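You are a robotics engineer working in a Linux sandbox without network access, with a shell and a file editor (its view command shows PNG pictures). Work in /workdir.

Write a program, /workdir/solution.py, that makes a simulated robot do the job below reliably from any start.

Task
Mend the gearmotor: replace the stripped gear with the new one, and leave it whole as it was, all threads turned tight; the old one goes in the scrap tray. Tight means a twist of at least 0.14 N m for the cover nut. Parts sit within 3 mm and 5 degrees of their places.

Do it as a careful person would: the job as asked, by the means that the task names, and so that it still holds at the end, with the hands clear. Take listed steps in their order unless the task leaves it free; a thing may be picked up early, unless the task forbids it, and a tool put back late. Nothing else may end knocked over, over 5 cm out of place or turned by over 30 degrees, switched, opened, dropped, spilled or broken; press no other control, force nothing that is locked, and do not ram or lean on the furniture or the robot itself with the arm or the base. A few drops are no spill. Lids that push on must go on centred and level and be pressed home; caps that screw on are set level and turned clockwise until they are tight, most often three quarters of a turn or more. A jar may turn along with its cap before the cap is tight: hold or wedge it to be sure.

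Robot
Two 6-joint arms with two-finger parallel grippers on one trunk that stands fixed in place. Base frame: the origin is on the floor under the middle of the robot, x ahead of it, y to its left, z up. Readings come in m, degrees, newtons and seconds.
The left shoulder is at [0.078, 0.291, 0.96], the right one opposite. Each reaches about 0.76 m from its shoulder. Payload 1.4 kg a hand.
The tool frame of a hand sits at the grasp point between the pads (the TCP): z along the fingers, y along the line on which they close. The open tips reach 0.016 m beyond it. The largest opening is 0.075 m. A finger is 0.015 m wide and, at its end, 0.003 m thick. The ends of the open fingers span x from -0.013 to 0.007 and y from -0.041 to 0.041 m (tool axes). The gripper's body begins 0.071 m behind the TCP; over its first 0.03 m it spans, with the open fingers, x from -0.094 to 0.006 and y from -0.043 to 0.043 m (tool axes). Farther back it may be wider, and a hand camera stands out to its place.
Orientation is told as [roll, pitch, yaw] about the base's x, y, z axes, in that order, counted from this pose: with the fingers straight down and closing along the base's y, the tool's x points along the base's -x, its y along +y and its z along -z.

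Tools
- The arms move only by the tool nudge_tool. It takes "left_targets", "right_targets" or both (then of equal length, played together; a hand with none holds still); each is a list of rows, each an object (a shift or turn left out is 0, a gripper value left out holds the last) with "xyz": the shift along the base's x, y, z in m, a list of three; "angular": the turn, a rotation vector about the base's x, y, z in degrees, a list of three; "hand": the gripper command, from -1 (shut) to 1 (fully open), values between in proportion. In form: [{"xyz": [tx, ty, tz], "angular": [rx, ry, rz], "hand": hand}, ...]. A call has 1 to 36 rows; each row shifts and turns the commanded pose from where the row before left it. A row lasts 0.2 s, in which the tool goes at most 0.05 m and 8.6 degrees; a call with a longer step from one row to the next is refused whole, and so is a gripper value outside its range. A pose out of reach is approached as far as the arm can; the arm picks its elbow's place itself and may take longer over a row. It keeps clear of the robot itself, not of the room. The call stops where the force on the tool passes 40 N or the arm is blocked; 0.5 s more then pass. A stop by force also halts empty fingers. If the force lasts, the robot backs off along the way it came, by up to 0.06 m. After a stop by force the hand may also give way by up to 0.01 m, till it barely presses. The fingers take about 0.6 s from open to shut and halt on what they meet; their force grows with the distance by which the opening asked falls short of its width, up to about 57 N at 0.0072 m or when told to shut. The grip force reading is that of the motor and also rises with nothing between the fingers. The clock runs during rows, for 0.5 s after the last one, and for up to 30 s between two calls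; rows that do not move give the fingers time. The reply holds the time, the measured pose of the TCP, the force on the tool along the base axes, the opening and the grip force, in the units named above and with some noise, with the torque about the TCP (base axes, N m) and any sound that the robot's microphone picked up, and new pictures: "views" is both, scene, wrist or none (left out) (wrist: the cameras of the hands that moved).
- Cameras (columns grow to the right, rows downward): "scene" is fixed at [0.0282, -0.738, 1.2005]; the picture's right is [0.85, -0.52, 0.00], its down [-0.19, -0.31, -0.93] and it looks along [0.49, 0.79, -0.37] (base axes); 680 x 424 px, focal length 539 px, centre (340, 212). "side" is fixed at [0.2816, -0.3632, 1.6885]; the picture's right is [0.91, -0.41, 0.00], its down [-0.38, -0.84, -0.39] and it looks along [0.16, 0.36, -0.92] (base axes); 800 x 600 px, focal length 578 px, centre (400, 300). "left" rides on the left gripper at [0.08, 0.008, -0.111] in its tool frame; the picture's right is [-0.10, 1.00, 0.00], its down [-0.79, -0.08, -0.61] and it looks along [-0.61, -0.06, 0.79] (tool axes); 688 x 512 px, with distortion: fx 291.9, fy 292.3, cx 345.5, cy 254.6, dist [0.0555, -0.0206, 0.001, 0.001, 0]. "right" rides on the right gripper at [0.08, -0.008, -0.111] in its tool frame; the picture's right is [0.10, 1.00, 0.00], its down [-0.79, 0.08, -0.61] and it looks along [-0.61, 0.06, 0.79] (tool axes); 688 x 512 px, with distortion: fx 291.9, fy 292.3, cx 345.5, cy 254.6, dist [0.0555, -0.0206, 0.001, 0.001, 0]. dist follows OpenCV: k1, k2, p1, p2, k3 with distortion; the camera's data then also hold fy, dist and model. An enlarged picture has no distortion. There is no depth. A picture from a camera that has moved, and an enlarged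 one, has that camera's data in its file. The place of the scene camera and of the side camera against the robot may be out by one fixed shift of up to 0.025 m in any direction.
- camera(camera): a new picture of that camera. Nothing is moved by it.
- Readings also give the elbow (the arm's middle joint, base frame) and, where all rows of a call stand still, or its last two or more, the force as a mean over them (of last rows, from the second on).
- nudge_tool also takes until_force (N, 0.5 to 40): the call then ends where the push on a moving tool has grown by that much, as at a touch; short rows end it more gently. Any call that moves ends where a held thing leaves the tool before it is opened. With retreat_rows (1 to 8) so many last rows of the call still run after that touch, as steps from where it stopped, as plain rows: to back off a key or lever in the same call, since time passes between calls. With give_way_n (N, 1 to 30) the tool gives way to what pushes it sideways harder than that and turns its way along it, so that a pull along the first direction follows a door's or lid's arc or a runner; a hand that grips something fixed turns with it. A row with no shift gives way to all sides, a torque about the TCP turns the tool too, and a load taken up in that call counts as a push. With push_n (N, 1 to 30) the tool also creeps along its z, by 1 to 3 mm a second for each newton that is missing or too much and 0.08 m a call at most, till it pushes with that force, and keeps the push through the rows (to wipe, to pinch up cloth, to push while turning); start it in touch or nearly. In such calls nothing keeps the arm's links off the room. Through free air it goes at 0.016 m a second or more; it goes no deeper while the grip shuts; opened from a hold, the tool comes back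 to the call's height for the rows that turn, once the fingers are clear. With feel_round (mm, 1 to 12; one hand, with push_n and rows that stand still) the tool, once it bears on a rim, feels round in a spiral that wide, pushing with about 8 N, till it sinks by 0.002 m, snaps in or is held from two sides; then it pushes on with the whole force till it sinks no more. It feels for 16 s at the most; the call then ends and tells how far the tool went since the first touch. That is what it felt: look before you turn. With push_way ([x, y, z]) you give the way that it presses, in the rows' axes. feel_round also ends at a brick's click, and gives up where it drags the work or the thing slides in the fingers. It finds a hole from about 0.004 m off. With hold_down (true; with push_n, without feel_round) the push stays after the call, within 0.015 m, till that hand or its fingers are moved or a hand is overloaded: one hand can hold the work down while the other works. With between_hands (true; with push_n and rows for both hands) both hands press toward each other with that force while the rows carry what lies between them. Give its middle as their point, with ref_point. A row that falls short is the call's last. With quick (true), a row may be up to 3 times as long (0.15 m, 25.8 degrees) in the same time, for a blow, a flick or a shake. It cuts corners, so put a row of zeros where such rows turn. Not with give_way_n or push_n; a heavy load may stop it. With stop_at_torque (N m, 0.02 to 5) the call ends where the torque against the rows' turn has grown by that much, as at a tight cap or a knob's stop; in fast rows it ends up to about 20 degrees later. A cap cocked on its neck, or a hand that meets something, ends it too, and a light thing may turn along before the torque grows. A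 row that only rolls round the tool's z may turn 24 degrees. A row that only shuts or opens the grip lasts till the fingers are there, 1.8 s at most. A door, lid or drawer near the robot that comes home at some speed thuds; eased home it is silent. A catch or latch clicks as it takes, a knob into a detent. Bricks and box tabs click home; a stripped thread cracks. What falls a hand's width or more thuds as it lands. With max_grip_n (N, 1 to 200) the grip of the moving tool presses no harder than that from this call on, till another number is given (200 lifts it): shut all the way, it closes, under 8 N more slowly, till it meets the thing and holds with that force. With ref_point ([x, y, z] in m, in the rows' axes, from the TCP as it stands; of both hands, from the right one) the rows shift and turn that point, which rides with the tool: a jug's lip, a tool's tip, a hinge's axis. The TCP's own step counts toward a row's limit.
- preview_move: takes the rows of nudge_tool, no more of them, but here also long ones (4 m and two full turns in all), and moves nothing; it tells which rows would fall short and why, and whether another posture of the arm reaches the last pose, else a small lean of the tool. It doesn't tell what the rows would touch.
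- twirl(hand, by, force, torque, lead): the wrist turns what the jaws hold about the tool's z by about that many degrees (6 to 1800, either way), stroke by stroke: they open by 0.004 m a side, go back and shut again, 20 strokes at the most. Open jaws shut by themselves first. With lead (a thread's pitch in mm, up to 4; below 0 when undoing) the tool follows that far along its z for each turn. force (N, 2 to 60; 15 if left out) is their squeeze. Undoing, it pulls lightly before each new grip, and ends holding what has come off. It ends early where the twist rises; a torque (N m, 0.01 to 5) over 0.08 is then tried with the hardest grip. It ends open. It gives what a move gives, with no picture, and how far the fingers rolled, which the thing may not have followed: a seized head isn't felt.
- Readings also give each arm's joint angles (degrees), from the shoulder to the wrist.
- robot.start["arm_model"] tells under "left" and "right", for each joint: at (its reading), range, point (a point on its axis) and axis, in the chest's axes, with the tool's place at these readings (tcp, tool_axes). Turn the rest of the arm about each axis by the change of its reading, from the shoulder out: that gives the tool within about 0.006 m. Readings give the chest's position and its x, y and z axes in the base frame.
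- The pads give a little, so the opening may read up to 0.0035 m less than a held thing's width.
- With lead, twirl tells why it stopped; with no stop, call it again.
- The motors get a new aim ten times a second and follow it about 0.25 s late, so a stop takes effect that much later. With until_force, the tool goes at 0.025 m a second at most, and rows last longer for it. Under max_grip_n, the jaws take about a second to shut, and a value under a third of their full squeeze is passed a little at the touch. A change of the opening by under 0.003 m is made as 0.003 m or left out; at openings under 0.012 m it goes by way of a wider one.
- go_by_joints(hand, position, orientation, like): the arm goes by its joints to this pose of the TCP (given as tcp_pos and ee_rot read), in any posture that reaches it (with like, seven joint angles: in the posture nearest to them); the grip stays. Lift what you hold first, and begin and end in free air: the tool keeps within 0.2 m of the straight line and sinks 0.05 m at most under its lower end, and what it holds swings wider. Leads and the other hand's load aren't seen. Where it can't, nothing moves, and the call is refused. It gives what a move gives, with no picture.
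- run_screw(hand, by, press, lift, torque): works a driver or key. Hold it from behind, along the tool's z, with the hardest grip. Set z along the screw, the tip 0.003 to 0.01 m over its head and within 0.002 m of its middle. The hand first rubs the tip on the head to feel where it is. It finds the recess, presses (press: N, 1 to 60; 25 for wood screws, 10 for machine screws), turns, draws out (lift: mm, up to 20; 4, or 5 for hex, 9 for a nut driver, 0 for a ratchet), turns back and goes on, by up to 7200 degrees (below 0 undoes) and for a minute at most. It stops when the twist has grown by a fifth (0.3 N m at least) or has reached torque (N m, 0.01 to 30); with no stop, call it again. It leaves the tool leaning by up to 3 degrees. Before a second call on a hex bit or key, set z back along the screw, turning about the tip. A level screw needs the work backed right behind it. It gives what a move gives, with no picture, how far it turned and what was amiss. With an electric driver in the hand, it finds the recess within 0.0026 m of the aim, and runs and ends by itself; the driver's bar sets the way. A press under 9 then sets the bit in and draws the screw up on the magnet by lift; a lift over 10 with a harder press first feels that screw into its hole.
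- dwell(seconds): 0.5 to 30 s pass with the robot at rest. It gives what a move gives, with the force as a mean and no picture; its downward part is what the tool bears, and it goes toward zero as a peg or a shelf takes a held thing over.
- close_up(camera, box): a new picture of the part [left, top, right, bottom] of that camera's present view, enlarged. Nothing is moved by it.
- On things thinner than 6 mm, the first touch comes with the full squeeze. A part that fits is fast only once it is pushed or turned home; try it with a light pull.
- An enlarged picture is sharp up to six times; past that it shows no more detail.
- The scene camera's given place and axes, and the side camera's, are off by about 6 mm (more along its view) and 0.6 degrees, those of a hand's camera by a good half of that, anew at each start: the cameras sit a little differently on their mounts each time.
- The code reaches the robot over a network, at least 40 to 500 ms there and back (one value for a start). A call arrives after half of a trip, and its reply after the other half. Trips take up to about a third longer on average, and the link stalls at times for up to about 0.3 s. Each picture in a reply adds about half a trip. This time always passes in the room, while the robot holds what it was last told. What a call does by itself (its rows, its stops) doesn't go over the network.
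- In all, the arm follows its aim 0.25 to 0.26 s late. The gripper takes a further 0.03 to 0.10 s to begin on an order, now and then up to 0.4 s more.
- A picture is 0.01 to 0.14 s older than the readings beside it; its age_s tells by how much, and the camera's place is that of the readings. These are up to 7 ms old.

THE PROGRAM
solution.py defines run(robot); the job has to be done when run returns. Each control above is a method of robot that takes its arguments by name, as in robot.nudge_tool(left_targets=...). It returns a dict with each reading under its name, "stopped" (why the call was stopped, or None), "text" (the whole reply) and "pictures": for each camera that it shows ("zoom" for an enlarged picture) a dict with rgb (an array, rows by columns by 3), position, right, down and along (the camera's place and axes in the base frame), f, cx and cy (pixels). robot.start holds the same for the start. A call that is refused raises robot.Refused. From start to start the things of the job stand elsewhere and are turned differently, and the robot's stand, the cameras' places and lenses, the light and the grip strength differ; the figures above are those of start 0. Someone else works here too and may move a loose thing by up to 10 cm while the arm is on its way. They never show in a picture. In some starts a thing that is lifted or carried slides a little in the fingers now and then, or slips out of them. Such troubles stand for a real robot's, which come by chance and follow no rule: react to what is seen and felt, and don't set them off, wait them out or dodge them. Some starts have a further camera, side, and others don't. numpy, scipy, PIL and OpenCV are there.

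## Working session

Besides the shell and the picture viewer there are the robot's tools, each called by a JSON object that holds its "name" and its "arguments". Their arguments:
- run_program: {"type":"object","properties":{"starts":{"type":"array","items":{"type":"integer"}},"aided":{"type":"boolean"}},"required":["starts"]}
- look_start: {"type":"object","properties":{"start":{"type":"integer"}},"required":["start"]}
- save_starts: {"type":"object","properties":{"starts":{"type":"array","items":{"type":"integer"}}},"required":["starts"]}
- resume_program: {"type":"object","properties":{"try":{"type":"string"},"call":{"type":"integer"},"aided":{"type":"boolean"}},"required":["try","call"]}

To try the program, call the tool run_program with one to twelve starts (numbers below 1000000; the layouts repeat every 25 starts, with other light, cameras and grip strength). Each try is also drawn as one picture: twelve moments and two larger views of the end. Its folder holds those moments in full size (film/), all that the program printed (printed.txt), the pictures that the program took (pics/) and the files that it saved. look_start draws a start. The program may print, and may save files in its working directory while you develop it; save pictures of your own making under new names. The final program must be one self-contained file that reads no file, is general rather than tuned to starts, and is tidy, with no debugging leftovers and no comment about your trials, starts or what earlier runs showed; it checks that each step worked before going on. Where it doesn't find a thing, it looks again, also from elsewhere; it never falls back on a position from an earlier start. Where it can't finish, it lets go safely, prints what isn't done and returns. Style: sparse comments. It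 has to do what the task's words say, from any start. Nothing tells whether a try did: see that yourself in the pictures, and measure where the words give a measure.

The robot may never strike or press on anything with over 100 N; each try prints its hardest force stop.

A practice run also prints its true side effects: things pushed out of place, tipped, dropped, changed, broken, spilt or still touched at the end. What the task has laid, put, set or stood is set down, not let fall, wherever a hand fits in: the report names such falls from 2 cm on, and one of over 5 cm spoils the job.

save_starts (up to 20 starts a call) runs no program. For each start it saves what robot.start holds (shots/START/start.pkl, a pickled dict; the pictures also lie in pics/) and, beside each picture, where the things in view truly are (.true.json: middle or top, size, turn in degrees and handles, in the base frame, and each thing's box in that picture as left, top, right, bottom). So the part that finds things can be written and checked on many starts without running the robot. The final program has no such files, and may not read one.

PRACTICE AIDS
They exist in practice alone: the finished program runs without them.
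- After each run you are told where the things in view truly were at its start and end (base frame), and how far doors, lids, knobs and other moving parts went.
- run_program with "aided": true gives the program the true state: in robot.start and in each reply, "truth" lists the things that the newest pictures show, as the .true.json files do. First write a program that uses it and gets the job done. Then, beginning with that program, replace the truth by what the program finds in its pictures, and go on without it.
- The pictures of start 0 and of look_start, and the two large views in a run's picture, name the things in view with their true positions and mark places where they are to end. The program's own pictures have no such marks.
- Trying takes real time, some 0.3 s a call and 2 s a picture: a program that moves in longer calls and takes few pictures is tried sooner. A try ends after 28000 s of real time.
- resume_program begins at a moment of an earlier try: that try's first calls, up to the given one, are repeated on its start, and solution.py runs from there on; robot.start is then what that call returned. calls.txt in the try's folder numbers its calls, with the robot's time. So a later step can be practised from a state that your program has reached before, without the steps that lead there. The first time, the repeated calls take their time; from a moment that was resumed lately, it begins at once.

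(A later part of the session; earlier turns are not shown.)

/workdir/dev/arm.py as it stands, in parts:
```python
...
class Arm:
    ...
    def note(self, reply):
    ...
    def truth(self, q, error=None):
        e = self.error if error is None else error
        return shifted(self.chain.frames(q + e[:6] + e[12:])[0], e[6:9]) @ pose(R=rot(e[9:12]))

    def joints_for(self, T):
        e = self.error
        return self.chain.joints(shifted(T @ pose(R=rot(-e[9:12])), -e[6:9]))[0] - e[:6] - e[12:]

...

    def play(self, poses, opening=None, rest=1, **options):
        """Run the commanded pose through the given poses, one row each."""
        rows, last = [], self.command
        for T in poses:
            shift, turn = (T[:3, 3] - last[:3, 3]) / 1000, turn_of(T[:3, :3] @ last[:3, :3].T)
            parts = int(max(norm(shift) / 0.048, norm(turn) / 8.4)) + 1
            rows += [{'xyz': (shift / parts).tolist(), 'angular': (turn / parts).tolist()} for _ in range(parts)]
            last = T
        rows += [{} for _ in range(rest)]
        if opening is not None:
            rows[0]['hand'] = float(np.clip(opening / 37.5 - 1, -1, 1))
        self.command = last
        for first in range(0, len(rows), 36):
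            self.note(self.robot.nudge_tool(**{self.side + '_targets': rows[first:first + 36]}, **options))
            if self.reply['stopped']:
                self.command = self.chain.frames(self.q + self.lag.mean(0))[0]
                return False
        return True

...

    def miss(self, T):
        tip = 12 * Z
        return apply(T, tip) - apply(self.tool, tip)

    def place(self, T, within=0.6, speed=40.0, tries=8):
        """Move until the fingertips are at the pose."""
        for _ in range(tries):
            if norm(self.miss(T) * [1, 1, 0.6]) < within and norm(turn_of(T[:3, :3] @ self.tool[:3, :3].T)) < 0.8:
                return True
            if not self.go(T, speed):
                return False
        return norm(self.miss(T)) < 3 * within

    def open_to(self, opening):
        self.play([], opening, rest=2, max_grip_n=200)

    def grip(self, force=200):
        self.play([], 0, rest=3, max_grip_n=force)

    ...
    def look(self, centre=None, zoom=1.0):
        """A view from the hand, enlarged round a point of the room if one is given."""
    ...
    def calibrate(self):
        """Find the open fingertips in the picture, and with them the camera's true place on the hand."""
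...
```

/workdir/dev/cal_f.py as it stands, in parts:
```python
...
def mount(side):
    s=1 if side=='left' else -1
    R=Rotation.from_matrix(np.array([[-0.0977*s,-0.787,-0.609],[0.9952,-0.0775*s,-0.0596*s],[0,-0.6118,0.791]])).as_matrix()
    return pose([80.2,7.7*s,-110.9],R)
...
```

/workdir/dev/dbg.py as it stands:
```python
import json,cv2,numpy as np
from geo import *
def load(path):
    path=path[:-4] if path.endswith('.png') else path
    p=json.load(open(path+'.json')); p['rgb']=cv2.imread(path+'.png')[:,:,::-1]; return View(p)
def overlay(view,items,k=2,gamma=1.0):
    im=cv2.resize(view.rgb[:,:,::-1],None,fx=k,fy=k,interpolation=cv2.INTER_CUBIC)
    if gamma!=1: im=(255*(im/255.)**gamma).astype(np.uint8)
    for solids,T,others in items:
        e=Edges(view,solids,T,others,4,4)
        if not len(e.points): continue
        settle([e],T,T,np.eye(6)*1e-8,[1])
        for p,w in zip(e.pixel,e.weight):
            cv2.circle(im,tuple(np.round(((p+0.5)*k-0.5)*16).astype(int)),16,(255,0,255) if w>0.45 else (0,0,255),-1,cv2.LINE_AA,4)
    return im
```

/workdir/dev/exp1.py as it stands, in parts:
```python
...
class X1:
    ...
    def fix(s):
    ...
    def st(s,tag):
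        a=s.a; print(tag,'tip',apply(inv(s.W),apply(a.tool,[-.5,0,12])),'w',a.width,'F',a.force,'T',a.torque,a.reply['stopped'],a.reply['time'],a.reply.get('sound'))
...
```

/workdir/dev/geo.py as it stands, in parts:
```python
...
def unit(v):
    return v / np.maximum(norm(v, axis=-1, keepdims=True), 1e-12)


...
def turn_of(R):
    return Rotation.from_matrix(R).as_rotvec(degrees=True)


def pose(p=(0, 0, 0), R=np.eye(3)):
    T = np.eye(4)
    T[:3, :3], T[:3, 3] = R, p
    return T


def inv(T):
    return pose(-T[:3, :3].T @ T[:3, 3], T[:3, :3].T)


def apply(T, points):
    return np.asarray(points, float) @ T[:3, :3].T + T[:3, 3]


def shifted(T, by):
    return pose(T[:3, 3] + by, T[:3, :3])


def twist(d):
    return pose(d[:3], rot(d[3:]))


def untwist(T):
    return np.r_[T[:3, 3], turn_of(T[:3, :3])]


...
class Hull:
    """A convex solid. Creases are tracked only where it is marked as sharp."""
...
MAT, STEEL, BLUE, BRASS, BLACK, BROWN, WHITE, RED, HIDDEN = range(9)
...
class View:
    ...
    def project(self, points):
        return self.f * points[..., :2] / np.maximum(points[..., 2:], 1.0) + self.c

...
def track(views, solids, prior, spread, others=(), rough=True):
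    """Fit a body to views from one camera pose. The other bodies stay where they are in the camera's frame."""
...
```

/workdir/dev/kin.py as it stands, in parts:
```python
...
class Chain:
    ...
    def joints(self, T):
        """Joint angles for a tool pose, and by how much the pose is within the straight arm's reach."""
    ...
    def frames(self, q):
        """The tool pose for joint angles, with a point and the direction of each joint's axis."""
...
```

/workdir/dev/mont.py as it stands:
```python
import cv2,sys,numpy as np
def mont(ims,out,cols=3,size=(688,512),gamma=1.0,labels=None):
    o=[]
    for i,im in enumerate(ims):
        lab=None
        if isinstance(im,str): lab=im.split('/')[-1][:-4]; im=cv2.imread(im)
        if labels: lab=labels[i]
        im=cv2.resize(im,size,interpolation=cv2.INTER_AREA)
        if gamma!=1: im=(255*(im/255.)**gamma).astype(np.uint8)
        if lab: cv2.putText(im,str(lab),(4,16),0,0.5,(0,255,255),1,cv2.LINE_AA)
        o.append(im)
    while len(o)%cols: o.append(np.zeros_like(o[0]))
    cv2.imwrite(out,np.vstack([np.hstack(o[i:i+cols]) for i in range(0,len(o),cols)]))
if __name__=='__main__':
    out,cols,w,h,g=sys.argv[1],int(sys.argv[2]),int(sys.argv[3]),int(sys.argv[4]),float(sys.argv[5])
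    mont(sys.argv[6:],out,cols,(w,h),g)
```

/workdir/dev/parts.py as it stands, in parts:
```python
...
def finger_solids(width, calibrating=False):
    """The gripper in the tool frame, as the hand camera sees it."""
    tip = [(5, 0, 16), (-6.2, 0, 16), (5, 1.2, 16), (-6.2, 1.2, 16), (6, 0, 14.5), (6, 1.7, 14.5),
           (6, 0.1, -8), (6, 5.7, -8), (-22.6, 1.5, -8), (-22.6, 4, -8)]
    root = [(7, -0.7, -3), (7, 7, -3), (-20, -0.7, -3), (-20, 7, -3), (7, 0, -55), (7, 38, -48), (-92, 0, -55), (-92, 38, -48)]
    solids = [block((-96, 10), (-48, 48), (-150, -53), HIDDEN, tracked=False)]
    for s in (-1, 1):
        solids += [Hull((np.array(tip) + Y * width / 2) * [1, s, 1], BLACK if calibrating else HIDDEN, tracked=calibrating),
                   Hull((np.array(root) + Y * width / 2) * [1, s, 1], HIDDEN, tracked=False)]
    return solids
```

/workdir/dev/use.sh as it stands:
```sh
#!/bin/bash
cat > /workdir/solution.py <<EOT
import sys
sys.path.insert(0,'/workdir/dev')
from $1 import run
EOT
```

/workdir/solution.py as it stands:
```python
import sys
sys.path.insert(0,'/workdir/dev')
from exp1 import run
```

View /tmp/a.png

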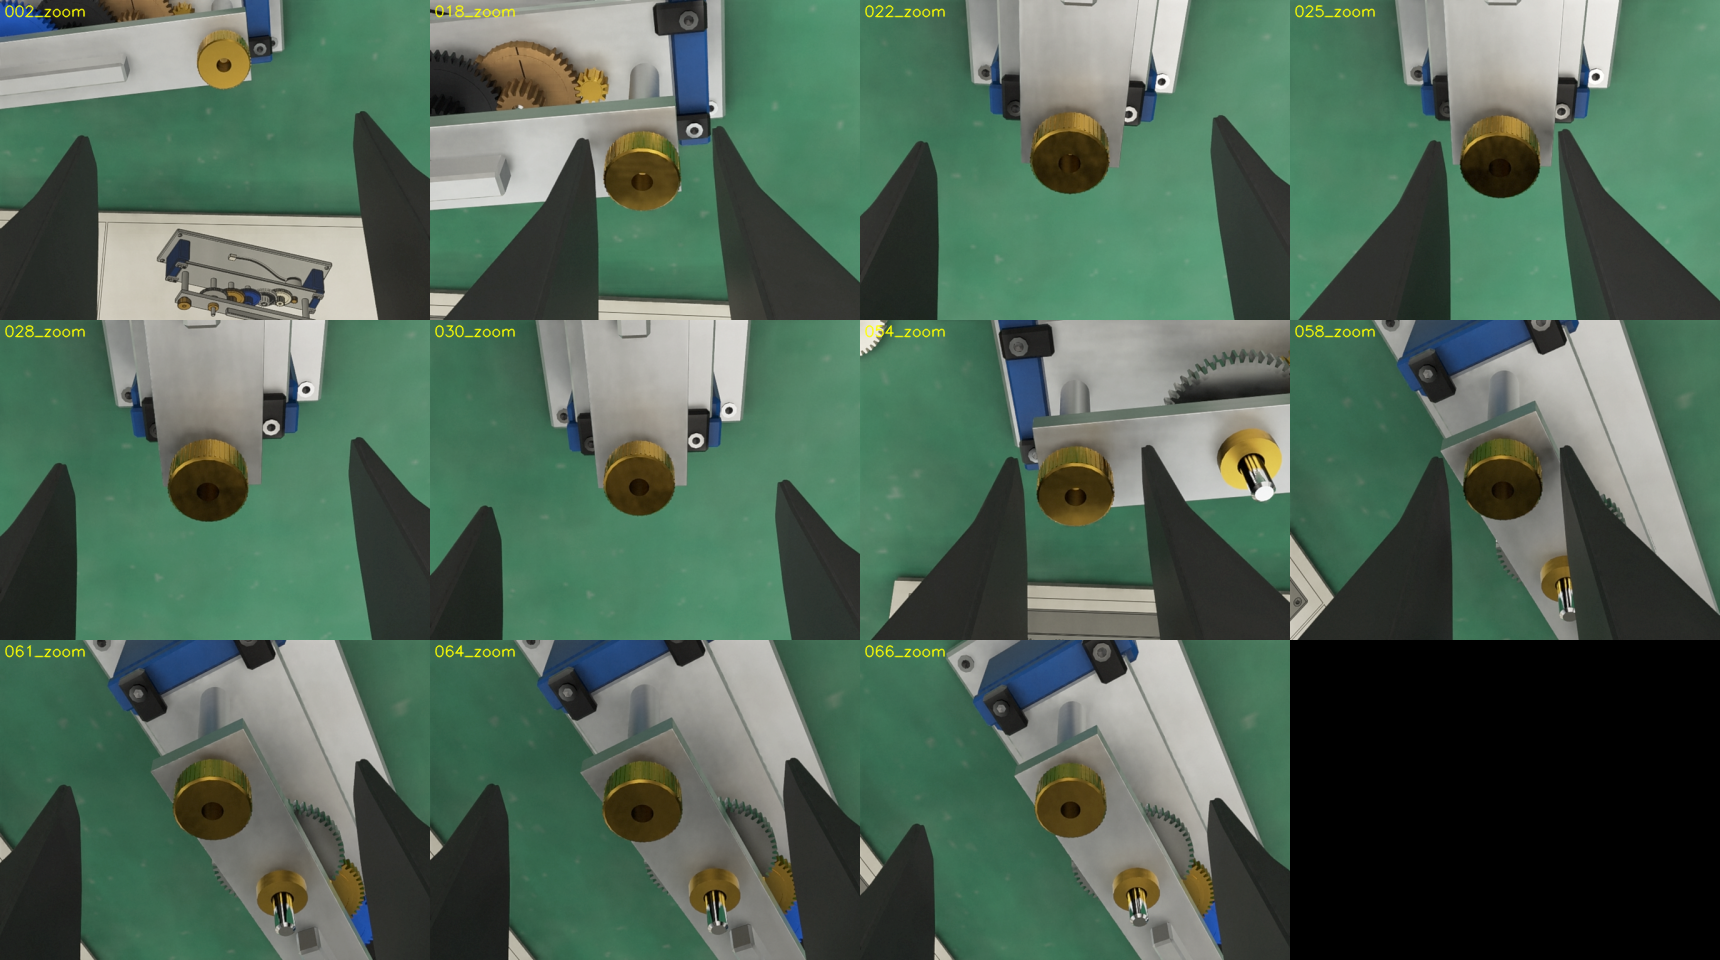

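```bash
cd /workdir; cat > dev/t_f.py <<'EOF'
from arm import *
from dbg import load,overlay
from mont import mont
from cal_f import mount
ims=[]
for n,w in(('002',75),('022',75),('025',30.6),('018',32.4)):
    v=load(f'/workdir/runs/006_start20/pics/{n}_zoom'); M=mount('left'); S=finger_solids(w,True)
    T,_,met=track([v],S,inv(M),np.diag([3.5]*3+[.01]*3)**2); print(met,untwist(inv(T)@inv(M)))
    ims.append(overlay(v,[(S,T,[])],1,0.6))
mont(ims,'/tmp/a.png',2)
EOF
cd dev; python3 t_f.py
```

```text
0.6133828996282528 [-3.76335933e+00 -1.71376693e+00  2.01677129e+00 -9.46849221e-04
  1.00320134e-04  9.38498640e-04]
0.6035087719298246 [-3.70327392e+00 -1.70567089e+00  1.91375757e+00 -1.19356207e-03
  1.03842079e-04  1.19675267e-03]
0.6858407079646017 [-4.67645872e+00 -1.76826129e+00  2.25587337e+00 -1.31354651e-03
  9.73397958e-05  4.33337370e-04]
0.6828193832599119 [-4.60809716e+00 -1.76166087e+00  2.19748569e+00 -1.22802482e-03
  9.43652660e-05  4.62929684e-04]
```

View /tmp/a.png

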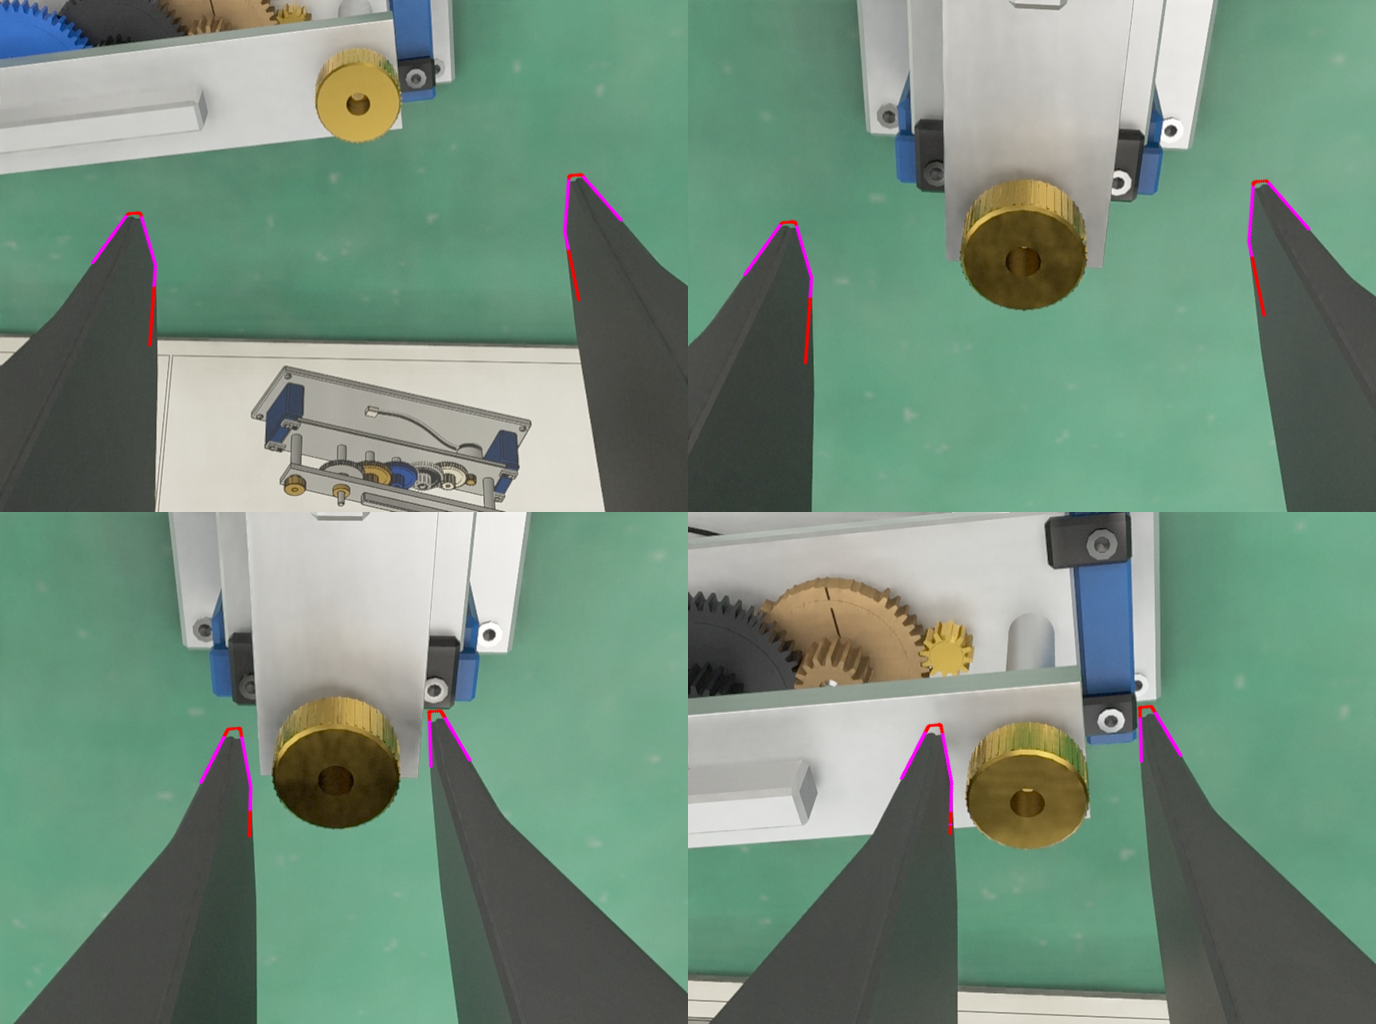

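```bash
cd /workdir; cat > dev/cal_f3.py <<'EOF'
from arm import *
from dbg import load,overlay
from mont import mont
from cal_f import mount
F=dict(xa=6,xb=-5,yt=1.9,zt=16,xc=6,yk=6.,zk=-8,xk=-22,yj=0.,y0=0.,r=1.,yr=.5,yk2=0.)
def fp(F): return np.array([(F['xa']-F['r'],F['y0'],F['zt']),(F['xb'],F['y0'],F['zt']),(F['xa']-F['r'],F['yt']-F['yr'],F['zt']),(F['xb'],F['yt']-F['yr'],F['zt']),(F['xa'],F['y0'],F['zt']-F['r']),(F['xa'],F['yt'],F['zt']-F['r']),
  (F['xc'],F['yj'],F['zk']),(F['xc'],F['yk'],F['zk']),(F['xk'],F['yj'],F['zk']),(F['xk'],4,F['zk'])],float)
def sd(v,T,F,w,p):
    out=[]
    for s in(-1,1):
        q=v.project(apply(T,(fp(F)+[0,w/2,0])*[1,s,1])); q=q[ConvexHull(q).vertices]
        e=np.roll(q,-1,0)-q; n=unit(e[:,::-1]*[1,-1]); out.append((((p[:,None]-q)*n).sum(2)).max(1))
    return np.min(out,0)
def contour(v):
    k=4; g=cv2.resize(cv2.GaussianBlur(v.image[...,1],(0,0),0.6),None,fx=k,fy=k,interpolation=cv2.INTER_CUBIC)
    lo=cv2.erode(g,np.ones((25,25))); hi=cv2.dilate(g,np.ones((25,25)))
    m=((g<(lo+hi)/2)&(hi-lo>30))|(hi<65)
    e=m&~cv2.erode(m.astype(np.uint8),np.ones((3,3),np.uint8)).astype(bool)&(lo<50)&(hi-lo>45)&(np.abs(g-(lo+hi)/2)<12)
    p=np.argwhere(e)[::4,::-1]; return (p+0.5)/k-0.5
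data=[('004_start20/pics/003_zoom',75),('004_start20/pics/005_zoom',14.7),('004_start20/pics/007_zoom',0),('005_start20/pics/016_zoom',75),('006_start20/pics/002_zoom',75),('006_start20/pics/022_zoom',75),('006_start20/pics/025_zoom',30.6),('006_start20/pics/030_zoom',74.7)]
V=[(load('/workdir/runs/'+a),w) for a,w in data]; M=mount('left'); keys=['xb','yt','yk','xk','yj','y0','r','yr']
C=[contour(v) for v,w in V]
x=np.r_[[F[k] for k in keys],[-3.4,-1.75,2.8]]
tw=lambda x:twist(np.r_[x[-3:],0,0,0])
for thr in(9,5,3,2):
    f=dict(F,**dict(zip(keys,x))); T=inv(tw(x)@M)
    def above(v,c):
        a,b=v.project(apply(T,[[6,-50,-4],[6,50,-4]])); return np.cross(np.r_[b-a,0],np.c_[c-a,0*c[:,0]])[:,2]<0
    P=[c[(np.abs(sd(v,T,f,w,c))<thr*v.f/700)&above(v,c)] for (v,w),c in zip(V,C)]
    def res(x):
        f=dict(F,**dict(zip(keys,x))); T=inv(tw(x)@M)
        return np.concatenate([sd(v,T,f,w,p)*700/v.f for (v,w),p in zip(V,P)]+[(x[:-3]-[F[k] for k in keys])])
    s=least_squares(res,x,loss='soft_l1',f_scale=.5); x=s.x
    print(thr,{k:round(float(a),2) for k,a in zip(keys,x)},np.round(x[-3:],2),np.median(np.abs(s.fun)),[len(p) for p in P])
f=dict(F,**dict(zip(keys,x))); print(fp(f).round(2).tolist())
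def solids(w):
    S=finger_solids(w,True); S[1]=Hull((fp(f)+Y*w/2)*[1,-1,1],BLACK); S[3]=Hull(fp(f)+Y*w/2,BLACK); return S
ims=[]
for v,w in V:
    T,_,met=track([v],solids(w),inv(M),np.diag([3.5]*3+[.01]*3)**2); print(w,round(met,2),untwist(inv(T)@inv(M))[:3].round(2))
EOF
cd dev; python3 cal_f3.py
```

```text
9 {'xb': -5.93, 'yt': 2.36, 'yk': 6.3, 'xk': -22.23, 'yj': -0.2, 'y0': 0.1, 'r': 1.66, 'yr': 0.5} [-3.03 -1.66  1.9 ] 0.2321319582275563 [419, 285, 265, 309, 397, 387, 380, 406]
5 {'xb': -5.99, 'yt': 2.28, 'yk': 6.2, 'xk': -22.13, 'yj': -0.2, 'y0': 0.08, 'r': 1.85, 'yr': 0.5} [-3.16 -1.67  1.95] 0.22911010087390254 [412, 255, 258, 300, 389, 381, 350, 398]
3 {'xb': -6.08, 'yt': 2.18, 'yk': 6.08, 'xk': -22.12, 'yj': -0.2, 'y0': 0.06, 'r': 2.03, 'yr': 0.5} [-3.32 -1.68  2.02] 0.24629143530627934 [410, 232, 256, 300, 386, 380, 345, 396]
2 {'xb': -5.33, 'yt': 2.65, 'yk': 6.77, 'xk': -22.09, 'yj': -0.18, 'y0': 0.11, 'r': 0.86, 'yr': 0.5} [-2.49 -1.64  1.84] 0.17176466138225335 [404, 132, 87, 298, 382, 376, 342, 392]
[[5.14, 0.11, 16.0], [-5.33, 0.11, 16.0], [5.14, 2.15, 16.0], [-5.33, 2.15, 16.0], [6.0, 0.11, 15.14], [6.0, 2.65, 15.14], [6.0, -0.18, -8.0], [6.0, 6.77, -8.0], [-22.09, -0.18, -8.0], [-22.09, 4.0, -8.0]]
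75 0.88 [-2.4  -1.63  1.39]
14.7 0.9 [-2.9  -1.66  1.95]
0 0.8 [ 1.1  -1.33  0.1 ]
75 0.9 [-2.33 -1.64  1.46]
75 0.89 [-2.39 -1.65  1.42]
75 0.86 [-2.32 -1.64  1.3 ]
30.6 0.94 [-2.49 -1.64  1.4 ]
74.7 0.87 [-2.51 -1.64  1.63]
```

```bash
cd /workdir; python3 - <<'EOF'
import re
p='dev/parts.py'; s=open(p).read()
s=s.replace("""[(5, 0, 16), (-6.2, 0, 16), (5, 1.2, 16), (-6.2, 1.2, 16), (6, 0, 14.5), (6, 1.7, 14.5),
           (6, 0.1, -8), (6, 5.7, -8), (-22.6, 1.5, -8), (-22.6, 4, -8)]""","""[(4.5, 0.1, 16), (-5.8, 0.1, 16), (4.5, 1.9, 16), (-5.8, 1.9, 16), (6, 0.1, 14.5), (6, 2.4, 14.5),
           (6, -0.2, -8), (6, 6.4, -8), (-22.1, -0.2, -8), (-22.1, 4, -8)]""")
open(p,'w').write(s)
p='dev/arm.py'; s=open(p).read()
a=s.index('    def play('); b=s.index('    def miss(')
s=s[:a]+'''    def follow(self, steps, rest=1, **options):
        """One row for each step: a true pose or an opening. The commands lead the joints by their friction."""
        rows, q, before = [], self.q, self.q
        lead = np.clip(self.chain.joints(self.command)[0] - q, *self.lag)
        for step in steps:
            if np.ndim(step) == 0:
                rows.append({'hand': float(np.clip(step / 37.5 - 1, -1, 1))})
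                continue
            goal = self.joints_for(step)
            way = np.clip((goal - q) / 0.08, -1, 1)
            lead, q = lead + np.abs(way) * (np.where(way > 0, self.lag[1], self.lag[0]) - lead), goal
            T = self.chain.frames(q + lead)[0]
            shift, turn = (T[:3, 3] - self.command[:3, 3]) / 1000, turn_of(T[:3, :3] @ self.command[:3, :3].T)
            parts = int(max(norm(shift) / 0.049, norm(turn) / 8.55)) + 1
            rows += [{'xyz': (shift / parts).tolist(), 'angular': (turn / parts).tolist()} for _ in range(parts)]
            self.command = T
        rows += [{} for _ in range(rest)]
        for first in range(0, len(rows), 36):
            self.note(self.robot.nudge_tool(**{self.side + '_targets': rows[first:first + 36]}, **options))
            if self.reply['stopped']:
                self.command = self.reading.copy()
                return False
        return True

    def line(self, start, goal, speed):
        shift, turn = goal[:3, 3] - start[:3, 3], turn_of(goal[:3, :3] @ start[:3, :3].T)
        count = int(max(norm(shift) / (0.2 * speed), norm(turn) / 6)) + 1
        return [pose(start[:3, 3] + shift * s, rot(turn * s) @ start[:3, :3]) for s in np.arange(1, count + 1) / count]

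    def go(self, T, speed=60.0, **options):
        """Move in a straight line."""
        return self.follow(self.line(self.tool, T, speed), **options)

    def travel(self, T, speed=150.0, opening=None):
        """Move by the joints, but keep the height between that of both ends."""
        start, q0, q1 = self.tool, self.q, self.joints_for(T)
        count = int(max(norm(T[:3, 3] - start[:3, 3]) / (0.2 * speed), np.abs(q1 - q0).max() / 6)) + 2
        steps = [] if opening is None else [opening]
        for s in np.arange(1, count + 1) / count:
            s = 0.6 * s + 0.2 * (1 - np.cos(np.pi * s))
            steps.append(self.truth(q0 + s * (q1 - q0)))
            steps[-1][2, 3] = start[2, 3] + s * (T[2, 3] - start[2, 3])
        return self.follow(steps)

    def learn_friction(self, before):
        moved, lag = self.q - before, self.chain.joints(self.command)[0] - self.q
        for j in np.flatnonzero(np.abs(moved) > 0.2):
            end = int(moved[j] > 0)
            self.lag[end, j] += 0.35 * np.clip(lag[j] - self.lag[end, j], -0.5, 0.5)
        self.lag.sort(0)

'''+s[b:]
s=s.replace('''            if not self.go(T, speed):
                return False
''','''            before = self.q
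            if not self.go(T, speed):
                return False
            self.learn_friction(before)
''')
s=s.replace("self.play([], opening, rest=2, max_grip_n=200)","self.follow([opening], max_grip_n=200)").replace("self.play([], 0, rest=3, max_grip_n=force)","self.follow([0], rest=2, max_grip_n=force)").replace("rows, q, before = [], self.q, self.q","rows, q = [], self.q")
open(p,'w').write(s)
EOF
cat > dev/exp2.py <<'EOF'
from exp1 import *
import time
def run(robot):
    x=X1(robot); a=x.a; t0=time.time()
    a.travel(x.at([-98,0,170],0,0)); print(a.calibrate(),untwist(inv(a.mount)@a.camera)); x.fix()
    for k,u,pitch,h0,h1 in(('n0',-98,0,-80,80),('n1',98,20,-90,20)):
        C=(-1,0,12)
        at=lambda z,h:x.at([u,0,z],h,pitch,C)
        a.travel(at(135,h1),opening=30); x.fix()
        a.travel(at(135,h0)); x.fix()
        a.place(at(118,h0)); x.fix()
        z=108.
        a.place(at(z,h0)); x.st('at nut'); a.look(apply(x.W,[u,0,105]),3)
        n=int((h1-h0)/8)+1; hs=np.linspace(h0,h1,n+1); total=0
        for i in range(40):
            a.follow([11]); zg=apply(inv(x.W),apply(a.tool,C))[2]
            a.follow([at(z+(h-h0)/450,h) for h in hs[1:]],rest=0); total+=h1-h0
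            z+=(h1-h0)/450; z1=apply(inv(x.W),apply(a.tool,C))[2]
            a.follow([at(z+5,h1)],rest=1); z2=apply(inv(x.W),apply(a.tool,C))[2]
            x.st(f'{total} z {z:.1f} {zg:.1f} {z1:.1f} {z2:.1f}')
            if z2-z1>3: break
            a.follow([at(z,h1),28]+[at(z,h) for h in hs[-2::-1]],rest=0)
        a.go(shifted(a.tool,15*Z)); x.st('lifted'); a.look(apply(x.W,[u,0,105]),3)
        del x.on[k]
        a.travel(x.at([u,-90,140],0,pitch)); a.go(x.at([u,-90,20],0,pitch)); x.fix(); a.look(apply(a.tool,C),3)
        for zz in (13,11,9,7,5,3,1):
            a.go(x.at([u,-90,zz],0,pitch)); x.st(f'down {zz}')
        a.open_to(32)
        a.go(x.at([u,-90,135],0,pitch)); print('real',time.time()-t0)
EOF
dev/use.sh exp2
```

```text
(no output)
```

{"name": "run_program", "arguments": {"starts": [20]}}

```text
start 20: the program ran to its end; ended at 473 s after 218 calls; force stops 0; side effects: none; picture: runs/007_start20/film.png
truly, at the start (base frame, m): new gear middle [0.387, -0.011, 0.747], turned -34.0 degrees; black gear middle [0.41, 0.211, 0.807], turned -90.0 degrees; blue gear middle [0.41, 0.185, 0.814], turned -90.0 degrees; gold gear middle [0.41, 0.158, 0.821], turned -90.0 degrees; output gear middle [0.41, 0.129, 0.839], turned -90.0 degrees; gear cover plate middle [0.41, 0.18, 0.841], turned -90.0 degrees; cover nut middle [0.41, 0.278, 0.845], turned -90.0 degrees; cover nut middle [0.41, 0.082, 0.845], turned -90.0 degrees; stripped gear middle [0.41, 0.237, 0.8], turned -90.0 degrees; scrap tray top [0.41, -0.2, 0.744], turned -90.0 degrees; scrap tray middle [0.41, -0.2, 0.757], turned -90.0 degrees; leaflet middle [0.66, 0.161, 0.873], turned -99.0 degrees
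truly, at the end (base frame, m): new gear middle [0.387, -0.011, 0.747], turned -34.0 degrees; black gear middle [0.41, 0.211, 0.807], turned -90.0 degrees; blue gear middle [0.41, 0.185, 0.814], turned -90.0 degrees; gold gear middle [0.41, 0.158, 0.821], turned -90.0 degrees; output gear middle [0.41, 0.129, 0.839], turned -89.0 degrees; gear cover plate middle [0.411, 0.181, 0.841], turned -90.0 degrees; cover nut middle [0.312, 0.245, 0.746], turned 105.0 degrees; cover nut middle [0.336, 0.073, 0.746], turned 6.0 degrees; stripped gear middle [0.41, 0.237, 0.8], turned -90.0 degrees; scrap tray top [0.41, -0.2, 0.744], turned -90.0 degrees; leaflet middle [0.66, 0.161, 0.873], turned -99.0 degrees; scrap tray middle [0.41, -0.2, 0.757], turned -90.0 degrees
[-0.01 -0.04 -0.04] None 347.6 None
1430 z 111.2 112.1 111.9 112.2 tip [ 94.72   0.79 112.  ] w 18.599999999999998 F [ 0.3  0.2 -3.2] T [0.12 0.03 0.01] None 357.0 None
1540 z 111.4 112.4 112.2 112.6 tip [ 94.82   0.8  112.4 ] w 18.599999999999998 F [ 1.2  0.8 -3.9] T [-0.02 -0.08 -0.04] None 366.4 None
1650 z 111.7 111.9 111.8 112.3 tip [ 94.82   0.05 112.09] w 18.9 F [ 1.1 -0.4 -4.2] T [ 0.14  0.06 -0.02] None 375.6 None
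1760 z 111.9 113.1 113.1 113.2 tip [ 94.5    0.51 112.98] w 18.599999999999998 F [-1.1  1.6 -2. ] T [-0.02 -0.04  0.  ] None 384.9 None
1870 z 112.2 112.3 112.0 112.4 tip [ 94.42   0.81 112.2 ] w 18.599999999999998 F [ 1.4 -0.2 -3.8] T [ 0.18  0.17 -0.04] None 395.0 None
1980 z 112.4 113.3 112.8 113.1 tip [ 94.74   0.07 112.97] w 18.9 F [ 1.   0.7 -3.7] T [ 0.07 -0.03 -0.02] None 404.4 None
2090 z 112.6 113.5 113.2 113.6 tip [ 94.58  -0.06 113.44] w 18.599999999999998 F [ 0.4  0.5 -1.5] T [-0.02  0.06 -0.02] None 413.9 None
2200 z 112.9 112.5 113.1 113.7 tip [ 94.54   0.29 113.56] w 18.599999999999998 F [0.4 0.2 0. ] T [0.   0.01 0.02] None 423.6 None
2310 z 113.1 112.7 112.4 114.7 tip [ 94.48  -0.46 114.53] w 18.9 F [-0.2 -0.1 -0.2] T [ 0.   -0.01  0.  ] None 433.0 None
2420 z 113.4 113.1 113.0 114.8 tip [ 94.78   0.25 114.64] w 18.9 F [-1.   0.5 -0.1] T [-0.01 -0.01 -0.01] None 442.5 None
2530 z 113.6 113.3 113.2 116.6 tip [ 94.94  -0.68 116.39] w 18.599999999999998 F [-0.3  1.1 -0.3] T [-0.02  0.03 -0.02] None 452.2 None
lifted tip [ 93.2   -1.09 128.91] w 18.599999999999998 F [ 0.3  0.3 -0.7] T [-0.02  0.02  0.01] None 453.4 None
fix 0.78 dtool [-2.42 -4.34 -1.07] [-0.42 -1.21 -0.1 ] resid [-0.24 -0.32 -0.1  -0.62  0.04  0.05]
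down 13 tip [ 96.04 -54.96  22.97] w 18.599999999999998 F [-8.1  3.1 15.4] T [-0.38 -1.29  0.07] None 459.4 None
down 11 tip [ 95.84 -55.42  23.2 ] w 18.599999999999998 F [-7.3  2.6 14.1] T [-0.33 -1.17  0.09] None 461.0 None
down 9 tip [ 96.23 -54.77  22.6 ] w 18.599999999999998 F [-9.7  3.6 17.7] T [-0.42 -1.52  0.05] None 462.5 None
down 7 tip [ 96.21 -54.87  22.7 ] w 18.599999999999998 F [-10.7   3.9  18.8] T [-0.54 -1.67  0.13] None 464.1 None
down 5 tip [ 96.3  -54.83  22.73] w 18.599999999999998 F [-10.1   3.   17.7] T [-0.47 -1.51  0.08] None 465.6 None
down 3 tip [ 95.96 -54.73  22.33] w 18.599999999999998 F [-12.6   3.6  21.5] T [-0.56 -1.87  0.07] None 467.2 None
down 1 tip [ 95.82 -54.4   21.86] w 18.599999999999998 F [-15.7   5.1  22.9] T [-0.7  -1.99  0.16] None 468.8 None
real 1227.1668956279755
```

```bash
cd /workdir; d=$(ls -d runs/* | tail -1); cut -c1-150 $d/printed.txt | sed 's/  */ /g' | head -90
```

```text
True [-1.49 1.14 3.01 -0. 0. 0. ]
fix 0.85 dtool [ 4.33 -2.12 1.26] [ 0.38 1.26 -1.37] resid [-0. 0.04 0.03 0.08 -0.01 0. ]
fix 0.95 dtool [-5.06 -1.29 4.81] [-0.03 -1.99 -0.45] resid [ 0.01 -0.03 -0.05 -0.48 -0.09 0.09]
fix 0.93 dtool [-0.3 4.05 -3.41] [-1.42 -0.81 0.73] resid [-0.24 -0. -0.55 -0.12 0.4 0.03]
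fix 0.93 dtool [-0.26 0.08 -0.28] [-0.28 -0.19 -0.16] resid [-0.11 0.03 -0.27 -0.14 0.18 0.07]
at nut tip [-98.35 -0.57 107.67] w 30.3 F [ 0.5 -1.1 -0.3] T [-0.01 -0.03 0. ] None 24.4 None
160 z 108.4 107.6 108.1 108.3 tip [-99.6 -0.91 108.34] w 18.3 F [ 2.6 0.3 -6. ] T [-0.01 0.01 0.03] None 31.9 None
320 z 108.7 107.4 107.8 108.2 tip [-99.22 -1.1 108.23] w 18.9 F [-1. -1.3 -5.6] T [ 0. 0.03 -0.02] None 44.1 None
480 z 109.1 107.9 108.3 108.5 tip [-98.62 -1.12 108.54] w 18.599999999999998 F [-1.2 -0.5 -6.3] T [-0.02 -0.1 -0.03] None 56.4 None
640 z 109.4 108.9 109.2 109.3 tip [-98.41 -1.08 109.32] w 18.3 F [-0.2 -1.2 -5.8] T [ 0.01 0.05 -0.02] None 68.8 None
800 z 109.8 108.9 109.2 109.9 tip [-99.72 -0.66 109.91] w 18.599999999999998 F [ 1.7 -0.9 -4.8] T [0.07 0.08 0. ] None 81.4 None
960 z 110.1 109.3 109.7 109.9 tip [-99.22 -0.64 109.91] w 18.9 F [ 0.9 -0.1 -3.5] T [ 0. -0.01 0.01] None 93.6 None
1120 z 110.5 109.9 110.5 110.6 tip [-99.29 -0.74 110.59] w 18.3 F [-1.1 -0.5 -5.4] T [ 0.04 -0.04 -0.03] None 106.0 None
1280 z 110.8 109.0 109.8 109.7 tip [-99.84 -1.03 109.7 ] w 18.599999999999998 F [ 0.5 -0.1 -6.9] T [ 0.01 0.06 -0.04] None 118.1 None
1440 z 111.2 109.8 110.4 110.6 tip [-99.92 -0.34 110.6 ] w 18.9 F [-0.9 0.2 -3.8] T [-0.01 -0.08 -0.04] None 130.3 None
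1600 z 111.6 110.6 111.0 111.5 tip [-99.41 -0.29 111.48] w 18.599999999999998 F [ 1.5 -0.4 -4.3] T [ 0.03 0.14 -0.06] None 142.6 None
1760 z 111.9 110.9 111.7 111.6 tip [-99.65 -0.79 111.56] w 18.599999999999998 F [ 0.1 -0.8 -5.3] T [ 0.05 -0.04 0.01] None 155.3 None
1920 z 112.3 111.5 111.7 111.9 tip [-98.91 -0.88 111.86] w 18.9 F [-0.6 0.1 -2.7] T [ 0. 0. -0.03] None 168.1 None
2080 z 112.6 112.1 112.9 113.0 tip [-98.81 -0.56 113.04] w 18.599999999999998 F [ 1.6 -0.1 -5.3] T [-0.02 0.02 -0.05] None 180.5 None
2240 z 113.0 111.7 112.8 116.9 tip [-97.25 -2.06 116.86] w 18.599999999999998 F [ 0.1 0.7 -0.6] T [ 0.02 -0.03 -0.05] None 192.9 None
lifted tip [-97.94 -3.81 131.08] w 18.599999999999998 F [ 0.2 0.3 -1.8] T [ 0. 0. -0.03] None 194.1 None
fix 0.9 dtool [ 1.37 -2.43 -1.89] [ 0.01 -0.17 0.3 ] resid [-0.11 0.05 -0.07 -0.13 -0.08 -0.18]
down 13 tip [-95.23 -89.61 38.46] w 18.3 F [-8.3 0. 23.4] T [-0.41 -2.34 0.03] None 202.1 None
down 11 tip [-93.98 -89.57 38.26] w 18.3 F [-11. 1.4 25.3] T [-0.45 -2.49 0.02] None 203.4 None
down 9 tip [-94.17 -89.58 37.39] w 18.3 F [-12.1 1.2 27.2] T [-0.51 -2.77 0.02] None 204.8 None
down 7 tip [-93.58 -90.3 36.32] w 18.3 F [-10.9 3.5 27.6] T [-0.57 -2.86 0. ] None 206.2 None
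down 5 tip [-93.83 -91.04 35.05] w 18.3 F [-12.1 2. 30. ] T [-0.5 -2.95 0.02] None 207.5 None
down 3 tip [-93.71 -91.03 34.95] w 18.3 F [-13.5 2.6 31.7] T [-0.59 -3.25 0.06] None 208.9 None
down 1 tip [-93.61 -91.16 35.15] w 18.3 F [-12.9 3.5 32.2] T [-0.61 -3.28 0.07] None 210.2 None
real 560.31480717659
fix 0.78 dtool [-4.74 -2.36 -0.81] [-0.47 0.78 -0.66] resid [-0.05 0.1 -0.08 0.1 0.07 0.04]
fix 0.84 dtool [0.29 2.75 0.67] [ 0.39 -0.18 -0.03] resid [ 0.28 -0.12 -0.08 -0.05 0.15 0.06]
fix 0.89 dtool [-0.08 0.58 -0.5 ] [ 0.09 -0.02 0. ] resid [ 0.05 -0.03 0.06 -0.06 0.05 0. ]
at nut tip [ 96.99 -0.72 107.97] w 29.4 F [ 0.39 -0.18 0.1 ] T [ 0.01 -0.02 0.01] None 238.5 None
110 z 108.2 108.0 107.7 108.2 tip [ 94.3 2.02 108. ] w 18.3 F [ 2.1 1.7 -6.9] T [ 0.1 0.08 -0.04] None 244.1 None
220 z 108.5 110.0 109.6 109.9 tip [ 94.34 2.32 109.77] w 18.599999999999998 F [ 1.8 1. -2.8] T [ 0.13 0.04 -0.03] None 253.7 None
330 z 108.7 110.7 110.2 110.5 tip [ 94.44 1.34 110.34] w 18.9 F [ 0.5 1.3 -2.2] T [-0.03 -0.07 0.01] None 262.9 None
440 z 109.0 110.7 110.6 110.9 tip [ 94.53 1.34 110.74] w 18.3 F [ 1.5 2.2 -3.2] T [0.06 0.02 0. ] None 272.2 None
550 z 109.2 111.1 110.9 111.3 tip [ 94.25 1.76 111.14] w 18.599999999999998 F [ 0.8 1.5 -2.5] T [-0.04 -0.06 -0.04] None 281.6 None
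660 z 109.5 111.3 110.9 111.1 tip [ 94.24 1.99 110.95] w 18.9 F [ 1.4 1.2 -4.2] T [0.15 0.02 0. ] None 291.1 None
770 z 109.7 111.6 111.3 111.7 tip [ 94.44 1.33 111.53] w 18.3 F [ 0.1 1.7 -4.8] T [ 0.05 0. -0.1 ] None 300.7 None
880 z 110.0 110.9 110.5 110.8 tip [ 94.47 1.73 110.64] w 18.599999999999998 F [ 0.3 1.5 -3.5] T [-0.09 -0.08 -0.05] None 310.1 None
990 z 110.2 111.1 110.7 111.1 tip [ 94.78 0.89 110.92] w 18.9 F [ 0.5 1.8 -3. ] T [ 0.01 0.02 -0.01] None 319.4 None
1100 z 110.4 111.9 111.6 112.0 tip [ 94.52 1.22 111.81] w 18.3 F [ 0.8 0.8 -3.9] T [ 0.11 0.05 -0.02] None 328.6 None
1210 z 110.7 112.2 111.7 112.0 tip [ 94.45 0.88 111.79] w 18.599999999999998 F [ 0.1 0.6 -3. ] T [ 0. -0.05 -0.05] None 338.0 None
1320 z 110.9 112.4 111.7 112.3 tip [ 94.7 0.78 112.1 ] w 18.9 F [ 0.7 1.2 -3.6] T [-0.01 -0.04 -0.04] None 347.6 None
1430 z 111.2 112.1 111.9 112.2 tip [ 94.72 0.79 112. ] w 18.599999999999998 F [ 0.3 0.2 -3.2] T [0.12 0.03 0.01] None 357.0 None
1540 z 111.4 112.4 112.2 112.6 tip [ 94.82 0.8 112.4 ] w 18.599999999999998 F [ 1.2 0.8 -3.9] T [-0.02 -0.08 -0.04] None 366.4 None
1650 z 111.7 111.9 111.8 112.3 tip [ 94.82 0.05 112.09] w 18.9 F [ 1.1 -0.4 -4.2] T [ 0.14 0.06 -0.02] None 375.6 None
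1760 z 111.9 113.1 113.1 113.2 tip [ 94.5 0.51 112.98] w 18.599999999999998 F [-1.1 1.6 -2. ] T [-0.02 -0.04 0. ] None 384.9 None
1870 z 112.2 112.3 112.0 112.4 tip [ 94.42 0.81 112.2 ] w 18.599999999999998 F [ 1.4 -0.2 -3.8] T [ 0.18 0.17 -0.04] None 395.0 None
1980 z 112.4 113.3 112.8 113.1 tip [ 94.74 0.07 112.97] w 18.9 F [ 1. 0.7 -3.7] T [ 0.07 -0.03 -0.02] None 404.4 None
2090 z 112.6 113.5 113.2 113.6 tip [ 94.58 -0.06 113.44] w 18.599999999999998 F [ 0.4 0.5 -1.5] T [-0.02 0.06 -0.02] None 413.9 None
2200 z 112.9 112.5 113.1 113.7 tip [ 94.54 0.29 113.56] w 18.599999999999998 F [0.4 0.2 0. ] T [0. 0.01 0.02] None 423.6 None
2310 z 113.1 112.7 112.4 114.7 tip [ 94.48 -0.46 114.53] w 18.9 F [-0.2 -0.1 -0.2] T [ 0. -0.01 0. ] None 433.0 None
2420 z 113.4 113.1 113.0 114.8 tip [ 94.78 0.25 114.64] w 18.9 F [-1. 0.5 -0.1] T [-0.01 -0.01 -0.01] None 442.5 None
2530 z 113.6 113.3 113.2 116.6 tip [ 94.94 -0.68 116.39] w 18.599999999999998 F [-0.3 1.1 -0.3] T [-0.02 0.03 -0.02] None 452.2 None
lifted tip [ 93.2 -1.09 128.91] w 18.599999999999998 F [ 0.3 0.3 -0.7] T [-0.02 0.02 0.01] None 453.4 None
fix 0.78 dtool [-2.42 -4.34 -1.07] [-0.42 -1.21 -0.1 ] resid [-0.24 -0.32 -0.1 -0.62 0.04 0.05]
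down 13 tip [ 96.04 -54.96 22.97] w 18.599999999999998 F [-8.1 3.1 15.4] T [-0.38 -1.29 0.07] None 459.4 None
down 11 tip [ 95.84 -55.42 23.2 ] w 18.599999999999998 F [-7.3 2.6 14.1] T [-0.33 -1.17 0.09] None 461.0 None
down 9 tip [ 96.23 -54.77 22.6 ] w 18.599999999999998 F [-9.7 3.6 17.7] T [-0.42 -1.52 0.05] None 462.5 None
down 7 tip [ 96.21 -54.87 22.7 ] w 18.599999999999998 F [-10.7 3.9 18.8] T [-0.54 -1.67 0.13] None 464.1 None
down 5 tip [ 96.3 -54.83 22.73] w 18.599999999999998 F [-10.1 3. 17.7] T [-0.47 -1.51 0.08] None 465.6 None
down 3 tip [ 95.96 -54.73 22.33] w 18.599999999999998 F [-12.6 3.6 21.5] T [-0.56 -1.87 0.07] None 467.2 None
down 1 tip [ 95.82 -54.4 21.86] w 18.599999999999998 F [-15.7 5.1 22.9] T [-0.7 -1.99 0.16] None 468.8 None
real 1227.1668956279755
```

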